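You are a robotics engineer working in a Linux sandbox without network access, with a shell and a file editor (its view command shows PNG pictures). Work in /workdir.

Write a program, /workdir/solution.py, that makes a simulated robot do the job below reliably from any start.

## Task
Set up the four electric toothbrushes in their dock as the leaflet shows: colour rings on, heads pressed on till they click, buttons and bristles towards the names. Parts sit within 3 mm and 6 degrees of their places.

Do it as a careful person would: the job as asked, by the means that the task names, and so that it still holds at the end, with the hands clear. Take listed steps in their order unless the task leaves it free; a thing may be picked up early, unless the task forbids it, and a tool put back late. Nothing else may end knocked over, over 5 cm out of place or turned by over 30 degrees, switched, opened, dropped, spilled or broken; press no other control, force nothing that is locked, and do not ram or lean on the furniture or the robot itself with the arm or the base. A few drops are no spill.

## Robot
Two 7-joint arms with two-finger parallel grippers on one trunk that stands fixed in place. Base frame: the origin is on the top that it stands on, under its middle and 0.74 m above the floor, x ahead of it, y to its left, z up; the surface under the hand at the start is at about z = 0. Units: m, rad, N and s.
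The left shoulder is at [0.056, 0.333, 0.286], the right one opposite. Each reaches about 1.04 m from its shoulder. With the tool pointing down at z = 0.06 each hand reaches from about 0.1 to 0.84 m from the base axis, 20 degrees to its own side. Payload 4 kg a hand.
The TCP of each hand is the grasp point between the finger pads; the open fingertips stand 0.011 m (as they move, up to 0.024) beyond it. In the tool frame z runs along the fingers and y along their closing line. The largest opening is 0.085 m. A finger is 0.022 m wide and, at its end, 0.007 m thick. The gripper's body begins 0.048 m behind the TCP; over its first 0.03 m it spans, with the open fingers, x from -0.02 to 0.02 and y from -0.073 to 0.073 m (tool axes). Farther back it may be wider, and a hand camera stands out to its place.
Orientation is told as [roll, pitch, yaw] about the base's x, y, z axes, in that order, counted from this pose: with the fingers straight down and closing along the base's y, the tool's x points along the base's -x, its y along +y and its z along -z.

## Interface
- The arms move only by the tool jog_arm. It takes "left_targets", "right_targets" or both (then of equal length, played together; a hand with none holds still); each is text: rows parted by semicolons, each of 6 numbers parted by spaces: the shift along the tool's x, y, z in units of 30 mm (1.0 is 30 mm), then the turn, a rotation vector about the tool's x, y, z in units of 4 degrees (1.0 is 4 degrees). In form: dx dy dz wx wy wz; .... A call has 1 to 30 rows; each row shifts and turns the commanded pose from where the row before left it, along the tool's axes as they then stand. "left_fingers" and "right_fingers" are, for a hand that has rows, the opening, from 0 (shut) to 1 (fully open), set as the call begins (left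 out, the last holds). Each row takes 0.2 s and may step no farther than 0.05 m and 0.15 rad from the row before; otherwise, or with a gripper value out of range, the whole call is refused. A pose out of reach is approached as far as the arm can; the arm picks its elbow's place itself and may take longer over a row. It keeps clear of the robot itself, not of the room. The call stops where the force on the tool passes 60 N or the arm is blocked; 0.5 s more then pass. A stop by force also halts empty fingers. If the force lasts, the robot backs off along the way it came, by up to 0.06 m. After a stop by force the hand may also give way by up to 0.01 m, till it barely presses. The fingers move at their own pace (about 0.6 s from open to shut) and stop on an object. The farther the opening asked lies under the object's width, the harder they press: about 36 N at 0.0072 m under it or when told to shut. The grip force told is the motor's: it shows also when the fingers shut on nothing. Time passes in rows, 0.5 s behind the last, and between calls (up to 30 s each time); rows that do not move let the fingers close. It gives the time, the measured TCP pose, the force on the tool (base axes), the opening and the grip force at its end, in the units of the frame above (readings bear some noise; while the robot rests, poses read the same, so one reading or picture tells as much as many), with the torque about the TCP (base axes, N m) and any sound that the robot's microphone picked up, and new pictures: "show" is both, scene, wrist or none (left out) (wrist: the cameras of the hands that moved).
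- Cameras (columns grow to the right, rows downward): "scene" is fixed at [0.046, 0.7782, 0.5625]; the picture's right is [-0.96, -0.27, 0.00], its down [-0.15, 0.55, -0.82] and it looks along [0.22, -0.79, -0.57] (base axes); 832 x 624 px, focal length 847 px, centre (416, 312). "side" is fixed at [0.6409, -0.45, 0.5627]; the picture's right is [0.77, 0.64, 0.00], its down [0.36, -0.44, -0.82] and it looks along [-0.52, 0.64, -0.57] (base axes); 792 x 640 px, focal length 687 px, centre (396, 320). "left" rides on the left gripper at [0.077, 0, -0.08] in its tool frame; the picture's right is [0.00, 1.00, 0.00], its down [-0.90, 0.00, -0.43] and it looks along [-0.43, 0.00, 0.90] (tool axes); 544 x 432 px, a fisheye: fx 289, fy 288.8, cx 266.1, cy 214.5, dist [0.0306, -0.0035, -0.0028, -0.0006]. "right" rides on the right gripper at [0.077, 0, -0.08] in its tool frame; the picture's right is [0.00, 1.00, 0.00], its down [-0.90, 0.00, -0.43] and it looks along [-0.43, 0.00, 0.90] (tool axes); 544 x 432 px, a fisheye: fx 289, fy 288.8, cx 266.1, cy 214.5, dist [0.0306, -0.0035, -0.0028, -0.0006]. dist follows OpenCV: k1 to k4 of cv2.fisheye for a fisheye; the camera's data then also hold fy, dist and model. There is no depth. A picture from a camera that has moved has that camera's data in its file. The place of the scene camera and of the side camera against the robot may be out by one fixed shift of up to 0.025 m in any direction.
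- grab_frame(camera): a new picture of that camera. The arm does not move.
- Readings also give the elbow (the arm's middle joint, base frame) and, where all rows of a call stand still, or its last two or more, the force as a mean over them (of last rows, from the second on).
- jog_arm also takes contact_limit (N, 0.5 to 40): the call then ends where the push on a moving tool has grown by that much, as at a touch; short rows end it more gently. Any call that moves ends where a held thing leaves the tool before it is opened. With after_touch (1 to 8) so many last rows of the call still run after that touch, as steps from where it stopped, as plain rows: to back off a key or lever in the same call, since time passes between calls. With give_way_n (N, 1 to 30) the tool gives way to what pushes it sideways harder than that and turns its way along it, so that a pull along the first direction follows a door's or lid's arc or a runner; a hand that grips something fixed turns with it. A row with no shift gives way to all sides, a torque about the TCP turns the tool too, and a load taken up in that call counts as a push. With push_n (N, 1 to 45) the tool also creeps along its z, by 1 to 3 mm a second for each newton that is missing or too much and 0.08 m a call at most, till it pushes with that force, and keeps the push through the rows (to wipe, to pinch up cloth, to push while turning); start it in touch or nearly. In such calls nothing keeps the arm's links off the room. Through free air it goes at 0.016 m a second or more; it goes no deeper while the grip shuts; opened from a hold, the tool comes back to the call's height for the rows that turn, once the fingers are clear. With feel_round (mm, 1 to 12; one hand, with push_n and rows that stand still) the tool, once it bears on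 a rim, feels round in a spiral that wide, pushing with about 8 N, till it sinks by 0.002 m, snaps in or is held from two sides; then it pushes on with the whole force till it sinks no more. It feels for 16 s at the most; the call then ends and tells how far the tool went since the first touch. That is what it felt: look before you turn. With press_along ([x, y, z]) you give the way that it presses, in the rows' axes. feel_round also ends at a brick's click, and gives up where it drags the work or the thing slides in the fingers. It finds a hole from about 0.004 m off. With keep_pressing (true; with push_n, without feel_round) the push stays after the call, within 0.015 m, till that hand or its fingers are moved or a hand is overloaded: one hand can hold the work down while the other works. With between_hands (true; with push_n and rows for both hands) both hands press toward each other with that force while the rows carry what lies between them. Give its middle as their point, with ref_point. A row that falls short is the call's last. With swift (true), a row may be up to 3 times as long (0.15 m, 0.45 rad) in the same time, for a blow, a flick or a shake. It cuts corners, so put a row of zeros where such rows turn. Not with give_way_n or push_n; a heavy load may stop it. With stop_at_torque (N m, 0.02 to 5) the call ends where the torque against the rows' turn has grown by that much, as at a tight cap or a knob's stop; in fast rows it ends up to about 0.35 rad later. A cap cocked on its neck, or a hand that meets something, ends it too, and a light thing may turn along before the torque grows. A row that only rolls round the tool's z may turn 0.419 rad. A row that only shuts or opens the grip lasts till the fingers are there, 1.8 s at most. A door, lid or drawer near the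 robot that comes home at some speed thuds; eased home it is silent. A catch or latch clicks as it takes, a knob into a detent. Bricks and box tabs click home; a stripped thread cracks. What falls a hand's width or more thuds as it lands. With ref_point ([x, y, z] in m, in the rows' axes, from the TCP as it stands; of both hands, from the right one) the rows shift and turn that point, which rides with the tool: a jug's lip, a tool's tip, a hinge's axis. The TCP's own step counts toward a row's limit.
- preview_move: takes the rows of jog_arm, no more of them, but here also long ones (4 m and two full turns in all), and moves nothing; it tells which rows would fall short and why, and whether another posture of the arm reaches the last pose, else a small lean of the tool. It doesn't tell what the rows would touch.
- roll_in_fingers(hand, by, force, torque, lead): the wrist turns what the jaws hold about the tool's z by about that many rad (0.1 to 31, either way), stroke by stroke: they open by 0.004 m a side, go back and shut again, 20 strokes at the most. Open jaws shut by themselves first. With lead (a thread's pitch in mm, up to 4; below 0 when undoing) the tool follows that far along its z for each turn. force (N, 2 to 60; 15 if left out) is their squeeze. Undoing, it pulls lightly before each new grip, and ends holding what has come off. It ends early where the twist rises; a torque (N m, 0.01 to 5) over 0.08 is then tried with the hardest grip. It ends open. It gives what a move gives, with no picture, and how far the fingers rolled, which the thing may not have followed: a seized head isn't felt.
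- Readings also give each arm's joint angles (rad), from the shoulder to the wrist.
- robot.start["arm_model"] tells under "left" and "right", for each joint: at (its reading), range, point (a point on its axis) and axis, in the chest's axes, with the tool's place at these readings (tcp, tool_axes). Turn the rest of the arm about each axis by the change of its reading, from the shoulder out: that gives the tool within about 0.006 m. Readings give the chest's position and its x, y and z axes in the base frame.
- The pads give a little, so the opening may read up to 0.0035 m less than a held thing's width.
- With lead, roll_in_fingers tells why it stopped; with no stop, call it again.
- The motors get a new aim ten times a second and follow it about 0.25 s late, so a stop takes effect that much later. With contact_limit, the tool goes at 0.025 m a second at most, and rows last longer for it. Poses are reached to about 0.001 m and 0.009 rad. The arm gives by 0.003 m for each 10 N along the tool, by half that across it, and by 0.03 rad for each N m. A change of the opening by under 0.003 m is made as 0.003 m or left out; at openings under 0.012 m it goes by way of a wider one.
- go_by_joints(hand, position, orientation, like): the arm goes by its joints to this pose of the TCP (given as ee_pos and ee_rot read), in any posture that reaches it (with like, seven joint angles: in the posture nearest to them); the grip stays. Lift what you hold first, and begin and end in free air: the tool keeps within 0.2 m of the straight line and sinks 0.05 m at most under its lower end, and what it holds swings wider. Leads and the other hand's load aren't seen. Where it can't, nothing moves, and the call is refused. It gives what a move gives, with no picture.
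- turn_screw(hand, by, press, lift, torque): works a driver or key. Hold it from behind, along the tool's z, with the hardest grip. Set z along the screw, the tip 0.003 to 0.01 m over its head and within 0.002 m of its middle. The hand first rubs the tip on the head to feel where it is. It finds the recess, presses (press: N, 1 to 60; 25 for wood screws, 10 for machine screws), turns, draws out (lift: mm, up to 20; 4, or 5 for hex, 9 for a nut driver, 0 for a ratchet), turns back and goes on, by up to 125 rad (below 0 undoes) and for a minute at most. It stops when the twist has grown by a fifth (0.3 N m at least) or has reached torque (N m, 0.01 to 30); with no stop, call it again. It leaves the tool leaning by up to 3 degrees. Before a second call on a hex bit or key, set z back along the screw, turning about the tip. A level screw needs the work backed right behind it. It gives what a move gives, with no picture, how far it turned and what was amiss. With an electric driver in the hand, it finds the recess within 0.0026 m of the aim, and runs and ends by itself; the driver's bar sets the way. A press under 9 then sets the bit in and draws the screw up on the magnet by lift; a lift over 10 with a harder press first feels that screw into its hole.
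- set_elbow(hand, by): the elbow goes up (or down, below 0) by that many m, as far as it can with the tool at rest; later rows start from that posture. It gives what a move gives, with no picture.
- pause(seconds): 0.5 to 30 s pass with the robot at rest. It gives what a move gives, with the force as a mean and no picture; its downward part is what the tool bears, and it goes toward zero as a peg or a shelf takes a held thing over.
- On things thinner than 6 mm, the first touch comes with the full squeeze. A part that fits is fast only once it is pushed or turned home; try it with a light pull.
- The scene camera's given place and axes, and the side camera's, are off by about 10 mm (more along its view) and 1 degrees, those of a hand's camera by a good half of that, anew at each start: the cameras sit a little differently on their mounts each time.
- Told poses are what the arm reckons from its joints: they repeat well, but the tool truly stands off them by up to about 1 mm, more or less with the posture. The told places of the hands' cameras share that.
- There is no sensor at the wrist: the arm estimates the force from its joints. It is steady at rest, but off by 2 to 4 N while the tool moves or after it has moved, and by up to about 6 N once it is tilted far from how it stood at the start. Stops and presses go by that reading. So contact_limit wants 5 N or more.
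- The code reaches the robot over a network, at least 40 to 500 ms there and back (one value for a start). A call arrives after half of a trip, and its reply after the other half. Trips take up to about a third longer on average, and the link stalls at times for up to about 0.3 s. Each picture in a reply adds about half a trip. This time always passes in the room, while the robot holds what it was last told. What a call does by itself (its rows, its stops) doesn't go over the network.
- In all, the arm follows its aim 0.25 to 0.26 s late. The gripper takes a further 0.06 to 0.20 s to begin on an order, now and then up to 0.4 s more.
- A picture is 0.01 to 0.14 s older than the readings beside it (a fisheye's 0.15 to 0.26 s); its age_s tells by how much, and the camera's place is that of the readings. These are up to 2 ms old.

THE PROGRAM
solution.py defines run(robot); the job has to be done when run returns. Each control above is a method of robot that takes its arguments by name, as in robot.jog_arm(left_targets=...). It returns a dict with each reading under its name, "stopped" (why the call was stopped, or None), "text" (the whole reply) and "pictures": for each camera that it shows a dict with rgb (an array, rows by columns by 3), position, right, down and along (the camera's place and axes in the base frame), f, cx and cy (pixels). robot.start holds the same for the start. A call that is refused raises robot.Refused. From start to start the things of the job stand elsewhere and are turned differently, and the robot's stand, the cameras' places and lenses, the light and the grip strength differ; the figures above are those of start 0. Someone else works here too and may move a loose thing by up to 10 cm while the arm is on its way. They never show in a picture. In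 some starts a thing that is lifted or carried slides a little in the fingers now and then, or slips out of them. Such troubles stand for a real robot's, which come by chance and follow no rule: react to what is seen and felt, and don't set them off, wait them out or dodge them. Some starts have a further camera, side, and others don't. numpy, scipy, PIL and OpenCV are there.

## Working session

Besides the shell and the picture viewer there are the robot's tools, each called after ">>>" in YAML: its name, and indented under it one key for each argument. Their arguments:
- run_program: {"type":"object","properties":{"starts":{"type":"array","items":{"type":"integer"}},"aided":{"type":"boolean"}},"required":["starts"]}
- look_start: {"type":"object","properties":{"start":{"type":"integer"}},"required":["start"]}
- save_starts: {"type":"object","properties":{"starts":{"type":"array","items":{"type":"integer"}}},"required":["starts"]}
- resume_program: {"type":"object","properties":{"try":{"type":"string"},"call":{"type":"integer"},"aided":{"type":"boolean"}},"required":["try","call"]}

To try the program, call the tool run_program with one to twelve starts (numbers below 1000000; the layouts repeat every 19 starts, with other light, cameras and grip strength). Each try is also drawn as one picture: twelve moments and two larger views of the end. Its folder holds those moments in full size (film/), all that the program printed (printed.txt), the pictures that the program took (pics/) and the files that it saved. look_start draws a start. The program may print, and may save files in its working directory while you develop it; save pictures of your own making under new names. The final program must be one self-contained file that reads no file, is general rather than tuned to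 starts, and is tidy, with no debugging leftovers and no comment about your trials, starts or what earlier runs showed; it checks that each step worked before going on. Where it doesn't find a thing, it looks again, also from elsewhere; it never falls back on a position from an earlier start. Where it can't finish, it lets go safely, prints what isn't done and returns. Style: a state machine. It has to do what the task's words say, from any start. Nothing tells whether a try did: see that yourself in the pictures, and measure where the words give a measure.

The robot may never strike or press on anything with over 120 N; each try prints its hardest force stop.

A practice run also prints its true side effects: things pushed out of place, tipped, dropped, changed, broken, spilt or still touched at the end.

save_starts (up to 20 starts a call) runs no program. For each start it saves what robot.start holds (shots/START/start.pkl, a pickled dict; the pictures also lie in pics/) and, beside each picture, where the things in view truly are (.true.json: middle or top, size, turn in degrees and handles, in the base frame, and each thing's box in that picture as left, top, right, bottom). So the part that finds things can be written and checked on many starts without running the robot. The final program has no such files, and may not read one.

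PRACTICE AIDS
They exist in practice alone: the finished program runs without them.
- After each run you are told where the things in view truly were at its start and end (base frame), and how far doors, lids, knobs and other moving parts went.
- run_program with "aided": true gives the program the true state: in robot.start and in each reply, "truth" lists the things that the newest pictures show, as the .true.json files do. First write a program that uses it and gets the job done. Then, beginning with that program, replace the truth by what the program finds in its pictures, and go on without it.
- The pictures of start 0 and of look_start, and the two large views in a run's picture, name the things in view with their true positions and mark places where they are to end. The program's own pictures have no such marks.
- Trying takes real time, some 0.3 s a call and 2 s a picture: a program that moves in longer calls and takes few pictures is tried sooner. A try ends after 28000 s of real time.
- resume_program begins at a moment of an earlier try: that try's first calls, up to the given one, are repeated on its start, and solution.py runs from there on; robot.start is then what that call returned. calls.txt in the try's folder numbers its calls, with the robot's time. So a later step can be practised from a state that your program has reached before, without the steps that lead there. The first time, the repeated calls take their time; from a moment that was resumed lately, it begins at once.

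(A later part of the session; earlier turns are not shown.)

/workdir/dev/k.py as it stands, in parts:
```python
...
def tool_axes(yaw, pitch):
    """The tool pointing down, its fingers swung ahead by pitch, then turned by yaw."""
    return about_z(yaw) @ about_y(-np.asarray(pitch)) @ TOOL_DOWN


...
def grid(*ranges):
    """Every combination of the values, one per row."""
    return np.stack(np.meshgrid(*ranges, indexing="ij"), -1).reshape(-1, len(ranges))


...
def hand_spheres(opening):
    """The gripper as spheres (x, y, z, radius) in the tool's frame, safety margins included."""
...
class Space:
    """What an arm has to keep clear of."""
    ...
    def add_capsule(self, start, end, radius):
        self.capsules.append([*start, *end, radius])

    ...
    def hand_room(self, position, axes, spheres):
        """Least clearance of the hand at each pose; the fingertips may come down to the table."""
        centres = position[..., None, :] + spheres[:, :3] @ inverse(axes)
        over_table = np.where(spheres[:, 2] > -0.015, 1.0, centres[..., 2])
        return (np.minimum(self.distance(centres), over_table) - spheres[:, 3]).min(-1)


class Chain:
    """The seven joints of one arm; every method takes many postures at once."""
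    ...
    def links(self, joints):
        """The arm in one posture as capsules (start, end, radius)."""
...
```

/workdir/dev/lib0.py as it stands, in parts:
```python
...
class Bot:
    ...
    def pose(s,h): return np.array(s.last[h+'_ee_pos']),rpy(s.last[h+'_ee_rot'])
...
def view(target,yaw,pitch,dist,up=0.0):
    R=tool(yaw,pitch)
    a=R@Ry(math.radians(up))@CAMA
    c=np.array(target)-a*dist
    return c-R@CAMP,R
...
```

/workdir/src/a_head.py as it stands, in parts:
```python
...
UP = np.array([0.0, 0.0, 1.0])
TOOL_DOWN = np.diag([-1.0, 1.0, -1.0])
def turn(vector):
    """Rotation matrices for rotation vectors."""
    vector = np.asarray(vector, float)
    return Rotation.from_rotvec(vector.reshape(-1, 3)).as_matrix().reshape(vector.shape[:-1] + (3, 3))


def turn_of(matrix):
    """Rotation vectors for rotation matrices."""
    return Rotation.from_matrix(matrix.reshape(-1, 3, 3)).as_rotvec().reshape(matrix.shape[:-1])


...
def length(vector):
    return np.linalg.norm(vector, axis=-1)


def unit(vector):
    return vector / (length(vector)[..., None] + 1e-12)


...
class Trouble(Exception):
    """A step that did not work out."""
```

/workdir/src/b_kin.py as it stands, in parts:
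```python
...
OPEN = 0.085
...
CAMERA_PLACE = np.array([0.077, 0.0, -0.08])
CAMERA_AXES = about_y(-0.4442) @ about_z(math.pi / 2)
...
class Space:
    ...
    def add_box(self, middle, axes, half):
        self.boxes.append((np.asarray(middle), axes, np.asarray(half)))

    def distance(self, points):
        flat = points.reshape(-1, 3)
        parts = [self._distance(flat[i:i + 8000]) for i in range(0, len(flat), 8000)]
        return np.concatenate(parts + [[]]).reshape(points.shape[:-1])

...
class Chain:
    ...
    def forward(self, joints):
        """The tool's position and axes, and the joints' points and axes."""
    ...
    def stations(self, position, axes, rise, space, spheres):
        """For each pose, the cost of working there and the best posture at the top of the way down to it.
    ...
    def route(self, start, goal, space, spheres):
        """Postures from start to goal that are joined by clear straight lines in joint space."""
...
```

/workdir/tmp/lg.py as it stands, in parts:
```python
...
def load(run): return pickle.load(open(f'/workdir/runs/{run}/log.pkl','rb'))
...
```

```bash
cd /workdir; cat > tmp/t1.py <<'EOF'
import sys,pickle,time; sys.path[:0]=['dev']
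from k import *
np.set_printoptions(precision=0,suppress=True,linewidth=200)
st=pickle.load(open('shots/0/start.pkl','rb'))
C={h:Chain(st,h) for h in('left','right')}
sp=Space()
for l in C['left'].links(np.array([-2.3,0.1,0,1.6,0,1.4,0])): sp.add_capsule(*l)
G=grid(np.radians(np.arange(0,360,15)),np.radians([-45,-30,-15,0,15,30,45]))
R=tool_axes(G[:,0],G[:,1]); P=np.tile([0.151,0.335,0.125],(len(G),1))
S=hand_spheres(0.045)
print(1000*sp.hand_room(P,R,S).reshape(24,7).T)
print(1000*sp.hand_room(P+[0,0,0.16],R,S).reshape(24,7).T)
EOF
python3 tmp/t1.py
```

```text
[[   3.    3.    2.    1.   -1.   -8.  -21.  -36.  -52.  -67.  -75.  -71.  -89.  -80.  -65.  -51.  -49.  -34.  -21.  -13.   -1.    2.    3.    3.]
 [ -23.  -21.  -17.  -19.  -27.  -33.  -39.  -43.  -44.  -51.  -69.  -83. -100.  -91.  -68.  -44.  -43.  -39.  -32.  -25.  -18.  -18.  -21.  -23.]
 [ -44.  -48.  -50.  -49.  -43.  -36.  -27.  -37.  -46.  -56.  -66.  -72.  -76.  -70.  -55.  -44.  -34.  -37.  -38.  -45.  -49.  -50.  -47.  -40.]
 [ -72.  -75.  -65.  -50.  -33.  -32.  -34.  -32.  -32.  -32.  -32.  -32.  -33.  -32.  -32.  -32.  -32.  -32.  -34.  -32.  -48.  -65.  -76.  -71.]
 [ -76.  -71.  -56.  -44.  -34.  -37.  -32.  -19.  -11.   -6.   -7.   -8.   -8.   -7.   -5.   -4.  -10.  -18.  -27.  -37.  -46.  -56.  -66.  -72.]
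 [-100.  -91.  -68.  -44.  -43.  -39.  -24.  -16.   -6.    5.    9.   14.   14.   13.   11.    7.   -1.  -12.  -20.  -33.  -43.  -51.  -69.  -83.]
 [ -89.  -80.  -59.  -48.  -49.  -34.  -21.  -13.   -1.    3.    6.   12.   20.   15.    9.    4.    1.   -8.  -18.  -27.  -43.  -50.  -50.  -71.]]
[[  -5.  -12.  -18.  -21.  -24.  -33.  -42.  -46.  -46.  -51.  -55.  -80. -104.  -81.  -60.  -48.  -51.  -40.  -31.  -24.  -20.  -17.  -11.   -3.]
 [  -9.   -8.  -14.  -20.  -25.  -34.  -41.  -42.  -44.  -37.  -58.  -84.  -99.  -76.  -54.  -37.  -43.  -39.  -32.  -23.  -19.  -13.   -7.   -8.]
 [ -41.  -37.  -27.  -20.  -29.  -35.  -39.  -37.  -33.  -34.  -51.  -62.  -64.  -55.  -39.  -31.  -38.  -38.  -34.  -27.  -18.  -20.  -26.  -37.]
 [ -69.  -58.  -52.  -38.  -33.  -37.  -37.  -32.  -22.  -13.  -22.  -28.  -31.  -29.  -23.  -25.  -33.  -37.  -37.  -32.  -23.  -41.  -53.  -56.]
 [ -81.  -86.  -59.  -33.  -38.  -38.  -34.  -27.  -17.  -11.   -3.   -3.   -3.   -5.  -12.  -19.  -29.  -35.  -39.  -37.  -33.  -34.  -61.  -88.]
 [ -99.  -76.  -54.  -37.  -43.  -39.  -32.  -23.  -19.  -13.   -7.    0.   -1.   -8.  -14.  -20.  -25.  -34.  -41.  -42.  -44.  -37.  -58.  -84.]
 [-104.  -81.  -60.  -48.  -51.  -40.  -31.  -24.  -20.  -17.  -11.   -3.   -5.  -12.  -18.  -21.  -24.  -33.  -42.  -46.  -46.  -51.  -55.  -80.]]
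```

```bash
cd /workdir; df -h . | tail -1; ls runs/005_start9/pics | head -5; cat > src/c_hand.py <<'EOF'

# ---------------------------------------------------------------- motion

class Dropped(Trouble):
    """The held part has left the fingers."""


class Hand:
    """One arm with its gripper and camera."""

    def __init__(self, robot, side):
        self.robot, self.side = robot, side
        self.chain = Chain(robot.start, side)
        self.mount = np.zeros(6)
        self.offsets = []
        self.note(robot.start)
        self.aim = self.pose
        self.asked = self.opening

    def note(self, reply):
        """Takes in the readings of a reply; poses are told in the frame that the camera's place is told in."""
        read = {key[len(self.side) + 1:]: value for key, value in reply.items() if key.startswith(self.side + "_")}
        self.joints = np.array(read["joint angles"])
        self.opening = read["width"]
        self.force = np.array(read.get("mean force", read["force"]))
        position = np.array(read["ee_pos"])
        axes = Rotation.from_euler("xyz", read["ee_rot"]).as_matrix() @ TOOL_DOWN
        picture = reply.get("pictures", {}).get(self.side)
        if picture is not None:
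            self.view = View(picture, self)
            seen_position, seen_axes = self.view.tool
            self.offsets.append([*(seen_position - position), *turn_of(seen_axes @ axes.T)])
        offset = np.median(self.offsets[-9:], 0) if self.offsets else np.zeros(6)
        self.pose = position + offset[:3], turn(offset[3:]) @ axes
        self.reply = reply
        return reply

    def _rows(self, position, axes, step):
        start, start_axes = self.aim
        spin = turn_of(start_axes.T @ axes)
        count = max(1, math.ceil(length(position - start) / step), math.ceil(length(spin) / min(0.14, 6 * step)))
        shifts = [(start_axes @ turn(spin * i / count)).T @ (position - start) / count for i in range(count)]
        return [[*shift / 0.03, *np.degrees(spin / count) / 4] for shift in shifts]

    @staticmethod
    def _text(rows):
        return "; ".join(" ".join(f"{value:.5f}" for value in row) for row in rows)

    def _jog(self, rows, **options):
        try:
            reply = self.robot.jog_arm(**{self.side + "_targets": self._text(rows)}, **options)
        except self.robot.Refused as refusal:
            raise Trouble(f"the move was refused: {refusal}") from None
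        return self.note(reply)

    def can_reach(self, position, axes):
        rows = self._text(self._rows(position, axes, 0.045))
        return "fall short" not in self.robot.preview_move(**{self.side + "_targets": rows})["text"]

    def glide(self, position, axes, step=0.04, touch=None, look=False):
        """Goes straight to a pose. With touch, ends at that force and tells whether it did."""
        rows = self._rows(position, axes, step) + [[0] * 6] * (3 if look else 0)
        for i in range(0, len(rows), 30):
            options = {"contact_limit": touch} if touch else {}
            if look and i + 30 >= len(rows):
                options["show"] = "wrist"
            stopped = self._jog(rows[i:i + 30], **options)["stopped"]
            if stopped:
                self.aim = self.pose
                if touch and "force" in stopped:
                    return True
                raise (Trouble if "force" in stopped or "block" in stopped else Dropped)(stopped)
        astray = length(self.pose[0] - position) > 0.002 or length(turn_of(self.pose[1].T @ axes)) > 0.02
        self.aim = self.pose if astray else (position, axes)
        return False

    def look(self):
        self._jog([[0] * 6] * 2, show="wrist")
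        return self.view

    def fingers(self, opening):
        self.asked = opening
        self._jog([[0] * 6], **{self.side + "_fingers": min(1.0, opening / OPEN)})

    def travel(self, goal, space, spheres):
        """Goes to a posture by a clear way."""
        stops = self.chain.route(self.joints, goal, space, spheres)
        for start, end in zip(stops, stops[1:]):
            for joints in self._legs(start, end):
                position, axes, _, _ = self.chain.forward(joints)
                angles = Rotation.from_matrix(axes @ TOOL_DOWN).as_euler("xyz")
                try:
                    reply = self.robot.go_by_joints(hand=self.side, position=position.tolist(),
                                                    orientation=angles.tolist(), like=joints.tolist())
                except self.robot.Refused as refusal:
                    raise Trouble(f"the way was refused: {refusal}") from None
                self.note(reply)
                self.aim = self.pose
                if reply["stopped"]:
                    raise (Trouble if "force" in reply["stopped"] else Dropped)(reply["stopped"])

    def _legs(self, start, end):
        """Cuts a line in joint space into legs along which the tool goes nearly straight."""
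        tips = self.chain.forward(np.linspace(start, end, 13))[0]
        sags = min(tips[0, 2], tips[-1, 2]) - tips[:, 2].min() > 0.02
        if length(tips - np.linspace(tips[0], tips[-1], 13)).max() < 0.1 and not sags:
            return [end]
        return self._legs(start, (start + end) / 2) + self._legs((start + end) / 2, end)

EOF
cat > src/d_view.py <<'EOF'

# ---------------------------------------------------------------- pictures

class View:
    """One picture of a hand's camera, with the place that it was taken from."""

    def __init__(self, picture, hand):
        self.hand = hand
        self.rgb = np.asarray(picture["rgb"])
        self.opening = hand.opening
        self.told_place = np.array(picture["position"], float)
        self.told_axes = turn(turn_of(np.array([picture["right"], picture["down"], picture["along"]], float).T))
        self.focal = np.array([picture["f"], picture.get("fy", picture["f"])])
        self.centre = np.array([picture["cx"], picture["cy"]])
        self.bend = np.append(np.asarray(picture["dist"], float)[::-1], 1.0)
        axes = self.told_axes @ CAMERA_AXES.T
        self.tool = self.told_place - axes @ CAMERA_PLACE, axes
EOF
cat > dev/harness.py <<'EOF'
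import pickle, time, copy
class Tap:
    """Logs calls and replies (dev only)."""
    def __init__(s,robot):
        s._r=robot; s.start=robot.start; s.Refused=robot.Refused; s.truth=robot.start.get('truth'); s._f=open('tap.pkl','wb'); s.n=0; s.spent={}
        s._put('start',{},robot.start)
    def _put(s,name,kw,o):
        if isinstance(o,dict):
            o=dict(o); o['pictures']={c:{k:v for k,v in p.items() if k!='rgb'} for c,p in o.get('pictures',{}).items()}
        pickle.dump((s.n,name,kw,o),s._f); s._f.flush()
    def __getattr__(s,name):
        def f(**kw):
            s.n+=1; t=time.time()
            try: o=getattr(s._r,name)(**kw)
            except s._r.Refused as e: s._put(name,kw,str(e)); raise
            k=name+('+pic' if o.get('pictures') else ''); a=s.spent.setdefault(k,[0,0]); a[0]+=1; a[1]=round(a[1]+time.time()-t,1)
            if o.get('pictures') and 'truth' in o: s.truth=o['truth']
            s._put(name,kw,o); return o
        return f
EOF
cat src/a_head.py src/b_kin.py src/c_hand.py src/d_view.py > dev/k.py
cat > solution.py <<'EOF'
import sys,re
sys.path.insert(0,'/workdir/dev')
from k import *
from harness import Tap
def run(robot):
    robot=Tap(robot); np.set_printoptions(precision=3,suppress=True,linewidth=200)
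    L,R=Hand(robot,'left'),Hand(robot,'right')
    def space(other):
        sp=Space()
        for l in other.chain.links(other.joints): sp.add_capsule(*l)
        sp.add_capsule([0,0,0.09],[-0.17,0,0.8],0.018); sp.add_box([0.2,-0.25,0],np.eye(3),[0.05,0.1,0.01]); sp.add_box([0.7,0,0],np.eye(3),[0.2,0.8,0.28])
        return sp
    def to(h,o,p,ax):
        c,top=h.chain.stations(np.array([p]),ax[None],0.02,space(o),hand_spheres(h.opening)); assert np.isfinite(c[0])
        h.travel(top[0],space(o),hand_spheres(h.opening)); h.glide(np.array(p),ax)
    L.glide(L.pose[0]+[0,0,0.1],L.pose[1]); R.glide(R.pose[0]+[0,0,0.1],R.pose[1])
    L.travel(np.array([-2.3,0.1,0,1.6,0,1.4,0]),space(R),hand_spheres(0.085))
    def probe(tag,p0,p1,ax):
        rows=R._rows(np.array(p0),ax,0.5); n=len(rows); aim=R.aim; R.aim=(np.array(p0),ax); r2=R._rows(np.array(p1),ax,5); R.aim=aim
        t=robot.preview_move(right_targets=R._text(rows+r2))['text']
        m=re.search(r'short by ([\d.]+) m and ([\d.]+)',t)
        if not m: print(tag,'free'); return
        d=float(m.group(1)); p=np.array(p1)+unit(np.array(p0)-p1)*d
        S=hand_spheres(R.opening); c=p+S[:,:3]@ax.T; dd=space(L).distance(c)-S[:,3]
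        print(tag,'short',d,m.group(2),'model room %.0f'%(dd.min()*1000),S[dd.argmin()],t[28:90])
    R.fingers(0.045)
    for yaw,pitch in((135,45),(315,-45),(135,20),(315,-20),(135,0),(45,0)):
        ax=tool_axes(math.radians(yaw),math.radians(pitch)); u=np.array([0.707,-0.707,0]); B=np.array([0.06,0.33,0])
        to(R,L,B+u*0.27+UP*0.3,ax)
        for z in (0.05,0.125,0.2,0.28,0.36):
            probe(f'base y{yaw} p{pitch} z{z}',B+u*0.27+UP*z,B+UP*z,ax)
    for yaw,pitch in((180,30),(0,-30),(180,0),(90,0)):
        ax=tool_axes(math.radians(yaw),math.radians(pitch)); u=np.array([1,0,0]); B=np.array([0,0,0])
        to(R,L,B+u*0.27+UP*0.3,ax)
        for z in (0.026,0.07,0.125,0.25):
            probe(f'mast y{yaw} p{pitch} z{z}',B+u*0.27+UP*z,B+UP*z+[-0.05,0,0],ax)
    print(robot.spent)
EOF
```

```text
/dev/vda        252G  1.6G   80G   2% /
000_left.json
000_left.png
000_right.json
000_right.png
000_scene.json
```

>>> run_program:
  starts: [9]

```text
start 9: the program ran to its end; ended at 130 s after 74 calls; force stops 0; side effects: none; picture: runs/006_start9/film.png
truly, at the start (base frame, m): toothbrush dock middle [0.318, -0.093, 0.017], turned 30.0 degrees; black toothbrush handle middle [0.114, 0.137, 0.085], turned -86.0 degrees; red brush ring middle [0.163, -0.258, 0.004], turned 88.0 degrees; white toothbrush handle middle [0.328, 0.15, 0.085], turned -119.0 degrees; purple brush ring middle [0.224, 0.109, 0.004], turned 168.0 degrees; pink toothbrush handle middle [0.107, 0.082, 0.085], turned -26.0 degrees; yellow brush ring middle [0.4, -0.225, 0.004], turned 132.0 degrees; green toothbrush handle middle [0.224, 0.205, 0.085], turned -106.0 degrees; blue brush ring middle [0.352, -0.308, 0.004], turned -89.0 degrees; fresh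 brush head middle [0.288, -0.241, 0.05], turned -89.0 degrees; fresh brush head middle [0.289, -0.281, 0.05], turned -89.0 degrees; fresh brush head middle [0.289, -0.321, 0.05], turned -89.0 degrees; fresh brush head middle [0.29, -0.361, 0.05], turned -89.0 degrees; leaflet middle [0.582, -0.132, 0.133], turned -86.0 degrees; snake plant middle [0.645, -0.59, 0.25], turned -90.0 degrees; tenth socket switch middle [0.809, -0.485, 0.287], turned to 7.0 degrees (shut -7.0, open 7.0)
truly, at the end (base frame, m): toothbrush dock middle [0.318, -0.093, 0.017], turned 30.0 degrees; black toothbrush handle middle [0.114, 0.137, 0.085], turned -86.0 degrees; red brush ring middle [0.163, -0.258, 0.004], turned 88.0 degrees; white toothbrush handle middle [0.328, 0.15, 0.085], turned -119.0 degrees; purple brush ring middle [0.224, 0.109, 0.004], turned 168.0 degrees; pink toothbrush handle middle [0.107, 0.082, 0.085], turned -26.0 degrees; yellow brush ring middle [0.4, -0.225, 0.004], turned 132.0 degrees; green toothbrush handle middle [0.224, 0.205, 0.085], turned -106.0 degrees; blue brush ring middle [0.352, -0.308, 0.004], turned -89.0 degrees; fresh brush head middle [0.288, -0.241, 0.05], turned -89.0 degrees; fresh brush head middle [0.289, -0.281, 0.05], turned -89.0 degrees; fresh brush head middle [0.289, -0.321, 0.05], turned -89.0 degrees; fresh brush head middle [0.29, -0.361, 0.05], turned -89.0 degrees; leaflet middle [0.582, -0.132, 0.133], turned -86.0 degrees; brush head holder middle [0.291, -0.301, 0.014], turned -89.0 degrees
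truly, parts that move: tenth socket switch turns from -7 (shut) to 7 (open) degrees: 7 at the start, 7 to 7 on the way, 7 at the end; ninth socket switch turns from -7 (shut) to 7 (open) degrees: -7 at the start, -7 to -7 on the way, -7 at the end
y45 p0 z0.36 short 0.097 0.0 model room -23 [ 0.     0.062 -0.068  0.014]  row 2 (row 2: the arm would meet the other arm; short by 0.09
mast y180 p30 z0.026 short 0.111 0.0 model room 31 [-0.04   0.    -0.098  0.034]  row 2 (row 2: the arm would meet the robot's body; short by 0
mast y180 p30 z0.07 short 0.106 0.0 model room 34 [-0.004  0.03   0.01   0.01 ]  row 2 (row 2: the arm would meet the robot's body; short by 0
mast y180 p30 z0.125 short 0.074 0.0 model room 6 [-0.007  0.027  0.02   0.005]  row 2 (row 2: the arm would meet the robot's body; short by 0
mast y180 p30 z0.25 short 0.013 0.0 model room -12 [-0.04   0.    -0.098  0.034]  row 2 (row 2: the arm would meet the robot's body; short by 0
mast y0 p-30 z0.026 short 0.111 0.0 model room 1 [ 0.083  0.    -0.093  0.029]  row 2 (row 2: the arm would meet the robot's body; short by 0
mast y0 p-30 z0.07 short 0.106 0.0 model room 7 [ 0.083  0.    -0.093  0.029]  row 2 (row 2: the arm would meet the robot's body; short by 0
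mast y0 p-30 z0.125 short 0.074 0.0 model room -12 [ 0.083  0.    -0.093  0.029]  row 2 (row 2: the arm would meet the robot's body; short by 0
mast y0 p-30 z0.25 short 0.037 0.0 model room -19 [ 0.083  0.    -0.093  0.029]  row 2 (row 2: the arm would meet the robot's body; short by 0
mast y180 p0 z0.026 short 0.121 0.0 model room -14 [-0.04   0.    -0.098  0.034]  row 2 (row 2: the arm would meet the robot's body; short by 0
mast y180 p0 z0.07 short 0.111 0.0 model room -13 [-0.04   0.    -0.098  0.034]  row 2 (row 2: the arm would meet the robot's body; short by 0
mast y180 p0 z0.125 short 0.097 0.0 model room -14 [-0.04   0.    -0.098  0.034]  row 2 (row 2: the arm would meet the robot's body; short by 0
mast y180 p0 z0.25 short 0.066 0.0 model room -15 [-0.04   0.    -0.098  0.034]  row 2 (row 2: the arm would meet the robot's body; short by 0
mast y90 p0 z0.026 short 0.154 0.0 model room 10 [ 0.     0.062 -0.068  0.014]  row 2 (row 2: the arm would meet the robot's body; short by 0
mast y90 p0 z0.07 short 0.133 0.0 model room -0 [ 0.     0.062 -0.068  0.014]  row 2 (row 2: the arm would meet the robot's body; short by 0
mast y90 p0 z0.125 short 0.114 0.0 model room -6 [ 0.     0.062 -0.068  0.014]  row 2 (row 2: the arm would meet the robot's body; short by 0
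mast y90 p0 z0.25 short 0.081 0.0 model room -9 [ 0.     0.062 -0.068  0.014]  row 2 (row 2: the arm would meet the robot's body; short by 0
{'jog_arm': [13, 9.7], 'go_by_joints': [15, 60.7], 'preview_move': [46, 14.9]}
```

```bash
cd /workdir; cut -c1-150 $(ls -d runs/* | tail -1)/printed.txt | sed 's/the arm would meet//'
```

```text
base y135 p45 z0.05 short 0.077 0.0 model room 8 [-0.007 -0.027  0.02   0.005]  row 2 (row 2:  the robot's body; short by 0
base y135 p45 z0.125 short 0.077 0.0 model room 8 [-0.007 -0.027  0.02   0.005]  row 2 (row 2:  the robot's body; short by 0
base y135 p45 z0.2 short 0.077 0.0 model room 8 [-0.007 -0.027  0.02   0.005]  row 2 (row 2:  the robot's body; short by 0
base y135 p45 z0.28 short 0.077 0.0 model room -5 [-0.007 -0.027  0.02   0.005]  row 2 (row 2:  the other arm; short by 0.07
base y135 p45 z0.36 short 0.062 0.0 model room -9 [-0.007  0.027  0.02   0.005]  row 2 (row 2:  the other arm; short by 0.06
base y315 p-45 z0.05 short 0.077 0.0 model room 5 [ 0.083  0.    -0.093  0.029]  row 2 (row 2:  the robot's body; short by 0
base y315 p-45 z0.125 short 0.077 0.0 model room 5 [ 0.083  0.    -0.093  0.029]  row 2 (row 2:  the robot's body; short by 0
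base y315 p-45 z0.2 short 0.077 0.0 model room 1 [ 0.083  0.    -0.093  0.029]  row 2 (row 2:  the robot's body; short by 0
base y315 p-45 z0.28 short 0.077 0.0 model room -5 [0.007 0.027 0.02  0.005]  row 2 (row 2:  the other arm; short by 0.07
base y315 p-45 z0.36 short 0.063 0.0 model room -8 [ 0.007 -0.027  0.02   0.005]  row 2 (row 2:  the other arm; short by 0.06
base y135 p20 z0.05 short 0.077 0.0 model room -11 [-0.04   0.    -0.098  0.034]  row 2 (row 2:  the robot's body; short by 0
base y135 p20 z0.125 short 0.076 0.0 model room -12 [-0.04   0.    -0.098  0.034]  row 2 (row 2:  the other arm; short by 0.07
base y135 p20 z0.2 short 0.076 0.0 model room -18 [-0.04   0.    -0.098  0.034]  row 2 (row 2:  the other arm; short by 0.07
base y135 p20 z0.28 short 0.072 0.0 model room -14 [-0.04   0.    -0.098  0.034]  row 2 (row 2:  the other arm; short by 0.07
base y135 p20 z0.36 short 0.059 0.0 model room -19 [-0.04   0.    -0.098  0.034]  row 2 (row 2:  the other arm; short by 0.05
base y315 p-20 z0.05 short 0.112 0.0 model room -13 [ 0.083  0.    -0.093  0.029]  row 2 (row 2:  the robot's body; short by 0
base y315 p-20 z0.125 short 0.11 0.0 model room -15 [ 0.083  0.    -0.093  0.029]  row 2 (row 2:  the other arm; short by 0.11
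base y315 p-20 z0.2 short 0.107 0.0 model room -23 [ 0.083  0.    -0.093  0.029]  row 2 (row 2:  the other arm; short by 0.10
base y315 p-20 z0.28 short 0.079 0.0 model room -43 [ 0.083  0.    -0.093  0.029]  row 2 (row 2:  the other arm; short by 0.07
base y315 p-20 z0.36 short 0.089 0.0 model room -25 [ 0.083  0.    -0.093  0.029]  row 2 (row 2:  the other arm; short by 0.08
base y135 p0 z0.05 short 0.11 0.0 model room -14 [-0.04   0.    -0.098  0.034]  row 2 (row 2:  the robot's body; short by 0
base y135 p0 z0.125 short 0.108 0.0 model room -16 [-0.04   0.    -0.098  0.034]  row 2 (row 2:  the other arm; short by 0.10
base y135 p0 z0.2 short 0.108 0.0 model room -22 [-0.04   0.    -0.098  0.034]  row 2 (row 2:  the other arm; short by 0.10
base y135 p0 z0.28 short 0.087 0.0 model room -36 [-0.04   0.    -0.098  0.034]  row 2 (row 2:  the other arm; short by 0.08
base y135 p0 z0.36 short 0.087 0.0 model room -28 [-0.04   0.    -0.098  0.034]  row 2 (row 2:  the other arm; short by 0.08
base y45 p0 z0.05 short 0.125 0.0 model room -1 [ 0.     0.062 -0.068  0.014]  row 2 (row 2:  the robot's body; short by 0
base y45 p0 z0.125 short 0.125 0.0 model room -1 [ 0.     0.062 -0.068  0.014]  row 2 (row 2:  the robot's body; short by 0
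base y45 p0 z0.2 short 0.122 0.0 model room -9 [ 0.     0.062 -0.068  0.014]  row 2 (row 2:  the other arm; short by 0.12
base y45 p0 z0.28 short 0.107 0.0 model room -20 [ 0.     0.062 -0.068  0.014]  row 2 (row 2:  the other arm; short by 0.10
base y45 p0 z0.36 short 0.097 0.0 model room -23 [ 0.     0.062 -0.068  0.014]  row 2 (row 2:  the other arm; short by 0.09
mast y180 p30 z0.026 short 0.111 0.0 model room 31 [-0.04   0.    -0.098  0.034]  row 2 (row 2:  the robot's body; short by 0
mast y180 p30 z0.07 short 0.106 0.0 model room 34 [-0.004  0.03   0.01   0.01 ]  row 2 (row 2:  the robot's body; short by 0
mast y180 p30 z0.125 short 0.074 0.0 model room 6 [-0.007  0.027  0.02   0.005]  row 2 (row 2:  the robot's body; short by 0
mast y180 p30 z0.25 short 0.013 0.0 model room -12 [-0.04   0.    -0.098  0.034]  row 2 (row 2:  the robot's body; short by 0
mast y0 p-30 z0.026 short 0.111 0.0 model room 1 [ 0.083  0.    -0.093  0.029]  row 2 (row 2:  the robot's body; short by 0
mast y0 p-30 z0.07 short 0.106 0.0 model room 7 [ 0.083  0.    -0.093  0.029]  row 2 (row 2:  the robot's body; short by 0
mast y0 p-30 z0.125 short 0.074 0.0 model room -12 [ 0.083  0.    -0.093  0.029]  row 2 (row 2:  the robot's body; short by 0
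mast y0 p-30 z0.25 short 0.037 0.0 model room -19 [ 0.083  0.    -0.093  0.029]  row 2 (row 2:  the robot's body; short by 0
mast y180 p0 z0.026 short 0.121 0.0 model room -14 [-0.04   0.    -0.098  0.034]  row 2 (row 2:  the robot's body; short by 0
mast y180 p0 z0.07 short 0.111 0.0 model room -13 [-0.04   0.    -0.098  0.034]  row 2 (row 2:  the robot's body; short by 0
mast y180 p0 z0.125 short 0.097 0.0 model room -14 [-0.04   0.    -0.098  0.034]  row 2 (row 2:  the robot's body; short by 0
mast y180 p0 z0.25 short 0.066 0.0 model room -15 [-0.04   0.    -0.098  0.034]  row 2 (row 2:  the robot's body; short by 0
mast y90 p0 z0.026 short 0.154 0.0 model room 10 [ 0.     0.062 -0.068  0.014]  row 2 (row 2:  the robot's body; short by 0
mast y90 p0 z0.07 short 0.133 0.0 model room -0 [ 0.     0.062 -0.068  0.014]  row 2 (row 2:  the robot's body; short by 0
mast y90 p0 z0.125 short 0.114 0.0 model room -6 [ 0.     0.062 -0.068  0.014]  row 2 (row 2:  the robot's body; short by 0
mast y90 p0 z0.25 short 0.081 0.0 model room -9 [ 0.     0.062 -0.068  0.014]  row 2 (row 2:  the robot's body; short by 0
{'jog_arm': [13, 9.7], 'go_by_joints': [15, 60.7], 'preview_move': [46, 14.9]}
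```

```bash
cd /workdir; ls; ls src dev tmp runs; cat src/a_head.py
```

```text
dev
pics
runs
shots
solution.py
src
start0
tmp
dev:
__pycache__
harness.py
k.py
kin0.py
lib0.py
vis0.py

runs:
002_start0
003_start0
004_start9
005_start9
006_start9

src:
a_head.py
b_kin.py
c_hand.py
d_view.py

tmp:
a.png
b.png
cal.py
fitdock.py
lg.py
m1.png
m2.png
mont.py
rect.py
t1.py
x0.npy
"""Sets up four electric toothbrushes in their dock: handles, then colour rings, then heads.

Lengths are in metres, angles in radians, poses are (position, axes) in the base frame.
A part's z runs up its axis from its foot; its front (button, bristles, names) faces its -y.
"""
import math

import cv2
import numpy as np
from scipy import ndimage
from scipy.spatial.transform import Rotation

# ---------------------------------------------------------------- the product, as on the leaflet

BRUSHES = (("black", "red"), ("white", "purple"), ("pink", "yellow"), ("green", "blue"))

DOCK_HALF = (0.1275, 0.045)
DOCK_TOP, RIM_TOP = 0.020, 0.034
SOCKETS = np.array([[(k - 1.5) * 0.06, 0.008, DOCK_TOP] for k in range(4)])
DOTS = SOCKETS + [-0.014, -0.036, 0.0]
HOLDER_HALF = (0.085, 0.025)
HOLDER_TOP = 0.012
PEGS = np.array([[(k - 1.5) * 0.04, 0.0, HOLDER_TOP] for k in range(4)])
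LEAFLET_HALF, LEAFLET_DEPTH, LEAFLET_TOP = 0.21, 0.155, 0.265

SHOULDER, NECK_TOP, SHAFT_TOP = 0.140, 0.148, 0.170
RING_HEIGHT, RING_OUTER, RING_INNER = 0.008, 0.0087, 0.006
HEAD_LENGTH, DISC_AT, DISC_RADIUS = 0.077, 0.070, 0.007

# Each kind of part as capsules (from, to, radius) along its axis.
BULK = {
    "handle": ((0.0135, 0.115, 0.0135), (0.115, 0.138, 0.0105), (0.138, 0.167, 0.004)),
    "ring": ((0.004, 0.0041, 0.009),),
    "head": ((0.007, 0.060, 0.007), (0.068, 0.070, 0.0085)),
}

# ---------------------------------------------------------------- geometry

UP = np.array([0.0, 0.0, 1.0])
TOOL_DOWN = np.diag([-1.0, 1.0, -1.0])


def turn(vector):
    """Rotation matrices for rotation vectors."""
    vector = np.asarray(vector, float)
    return Rotation.from_rotvec(vector.reshape(-1, 3)).as_matrix().reshape(vector.shape[:-1] + (3, 3))


def turn_of(matrix):
    """Rotation vectors for rotation matrices."""
    return Rotation.from_matrix(matrix.reshape(-1, 3, 3)).as_rotvec().reshape(matrix.shape[:-1])


def about_y(angle):
    return turn(np.multiply.outer(angle, [0.0, 1.0, 0.0]))


def about_z(angle):
    return turn(np.multiply.outer(angle, UP))


def tool_axes(yaw, pitch):
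    """The tool pointing down, its fingers swung ahead by pitch, then turned by yaw."""
    return about_z(yaw) @ about_y(-np.asarray(pitch)) @ TOOL_DOWN


def apply(matrix, vector):
    return (matrix @ np.asarray(vector)[..., None])[..., 0]


def inverse(matrix):
    return np.swapaxes(matrix, -1, -2)


def length(vector):
    return np.linalg.norm(vector, axis=-1)


def unit(vector):
    return vector / (length(vector)[..., None] + 1e-12)


def wrap(angle):
    return (angle + math.pi) % (2 * math.pi) - math.pi


def yaw_of(axes):
    return math.atan2(axes[1, 0] - axes[0, 1], axes[0, 0] + axes[1, 1])


def grid(*ranges):
    """Every combination of the values, one per row."""
    return np.stack(np.meshgrid(*ranges, indexing="ij"), -1).reshape(-1, len(ranges))


def circle(count):
    angle = np.arange(count) * 2 * math.pi / count
    return np.stack([np.cos(angle), np.sin(angle), np.zeros(count)], -1)


class Trouble(Exception):
    """A step that did not work out."""
```

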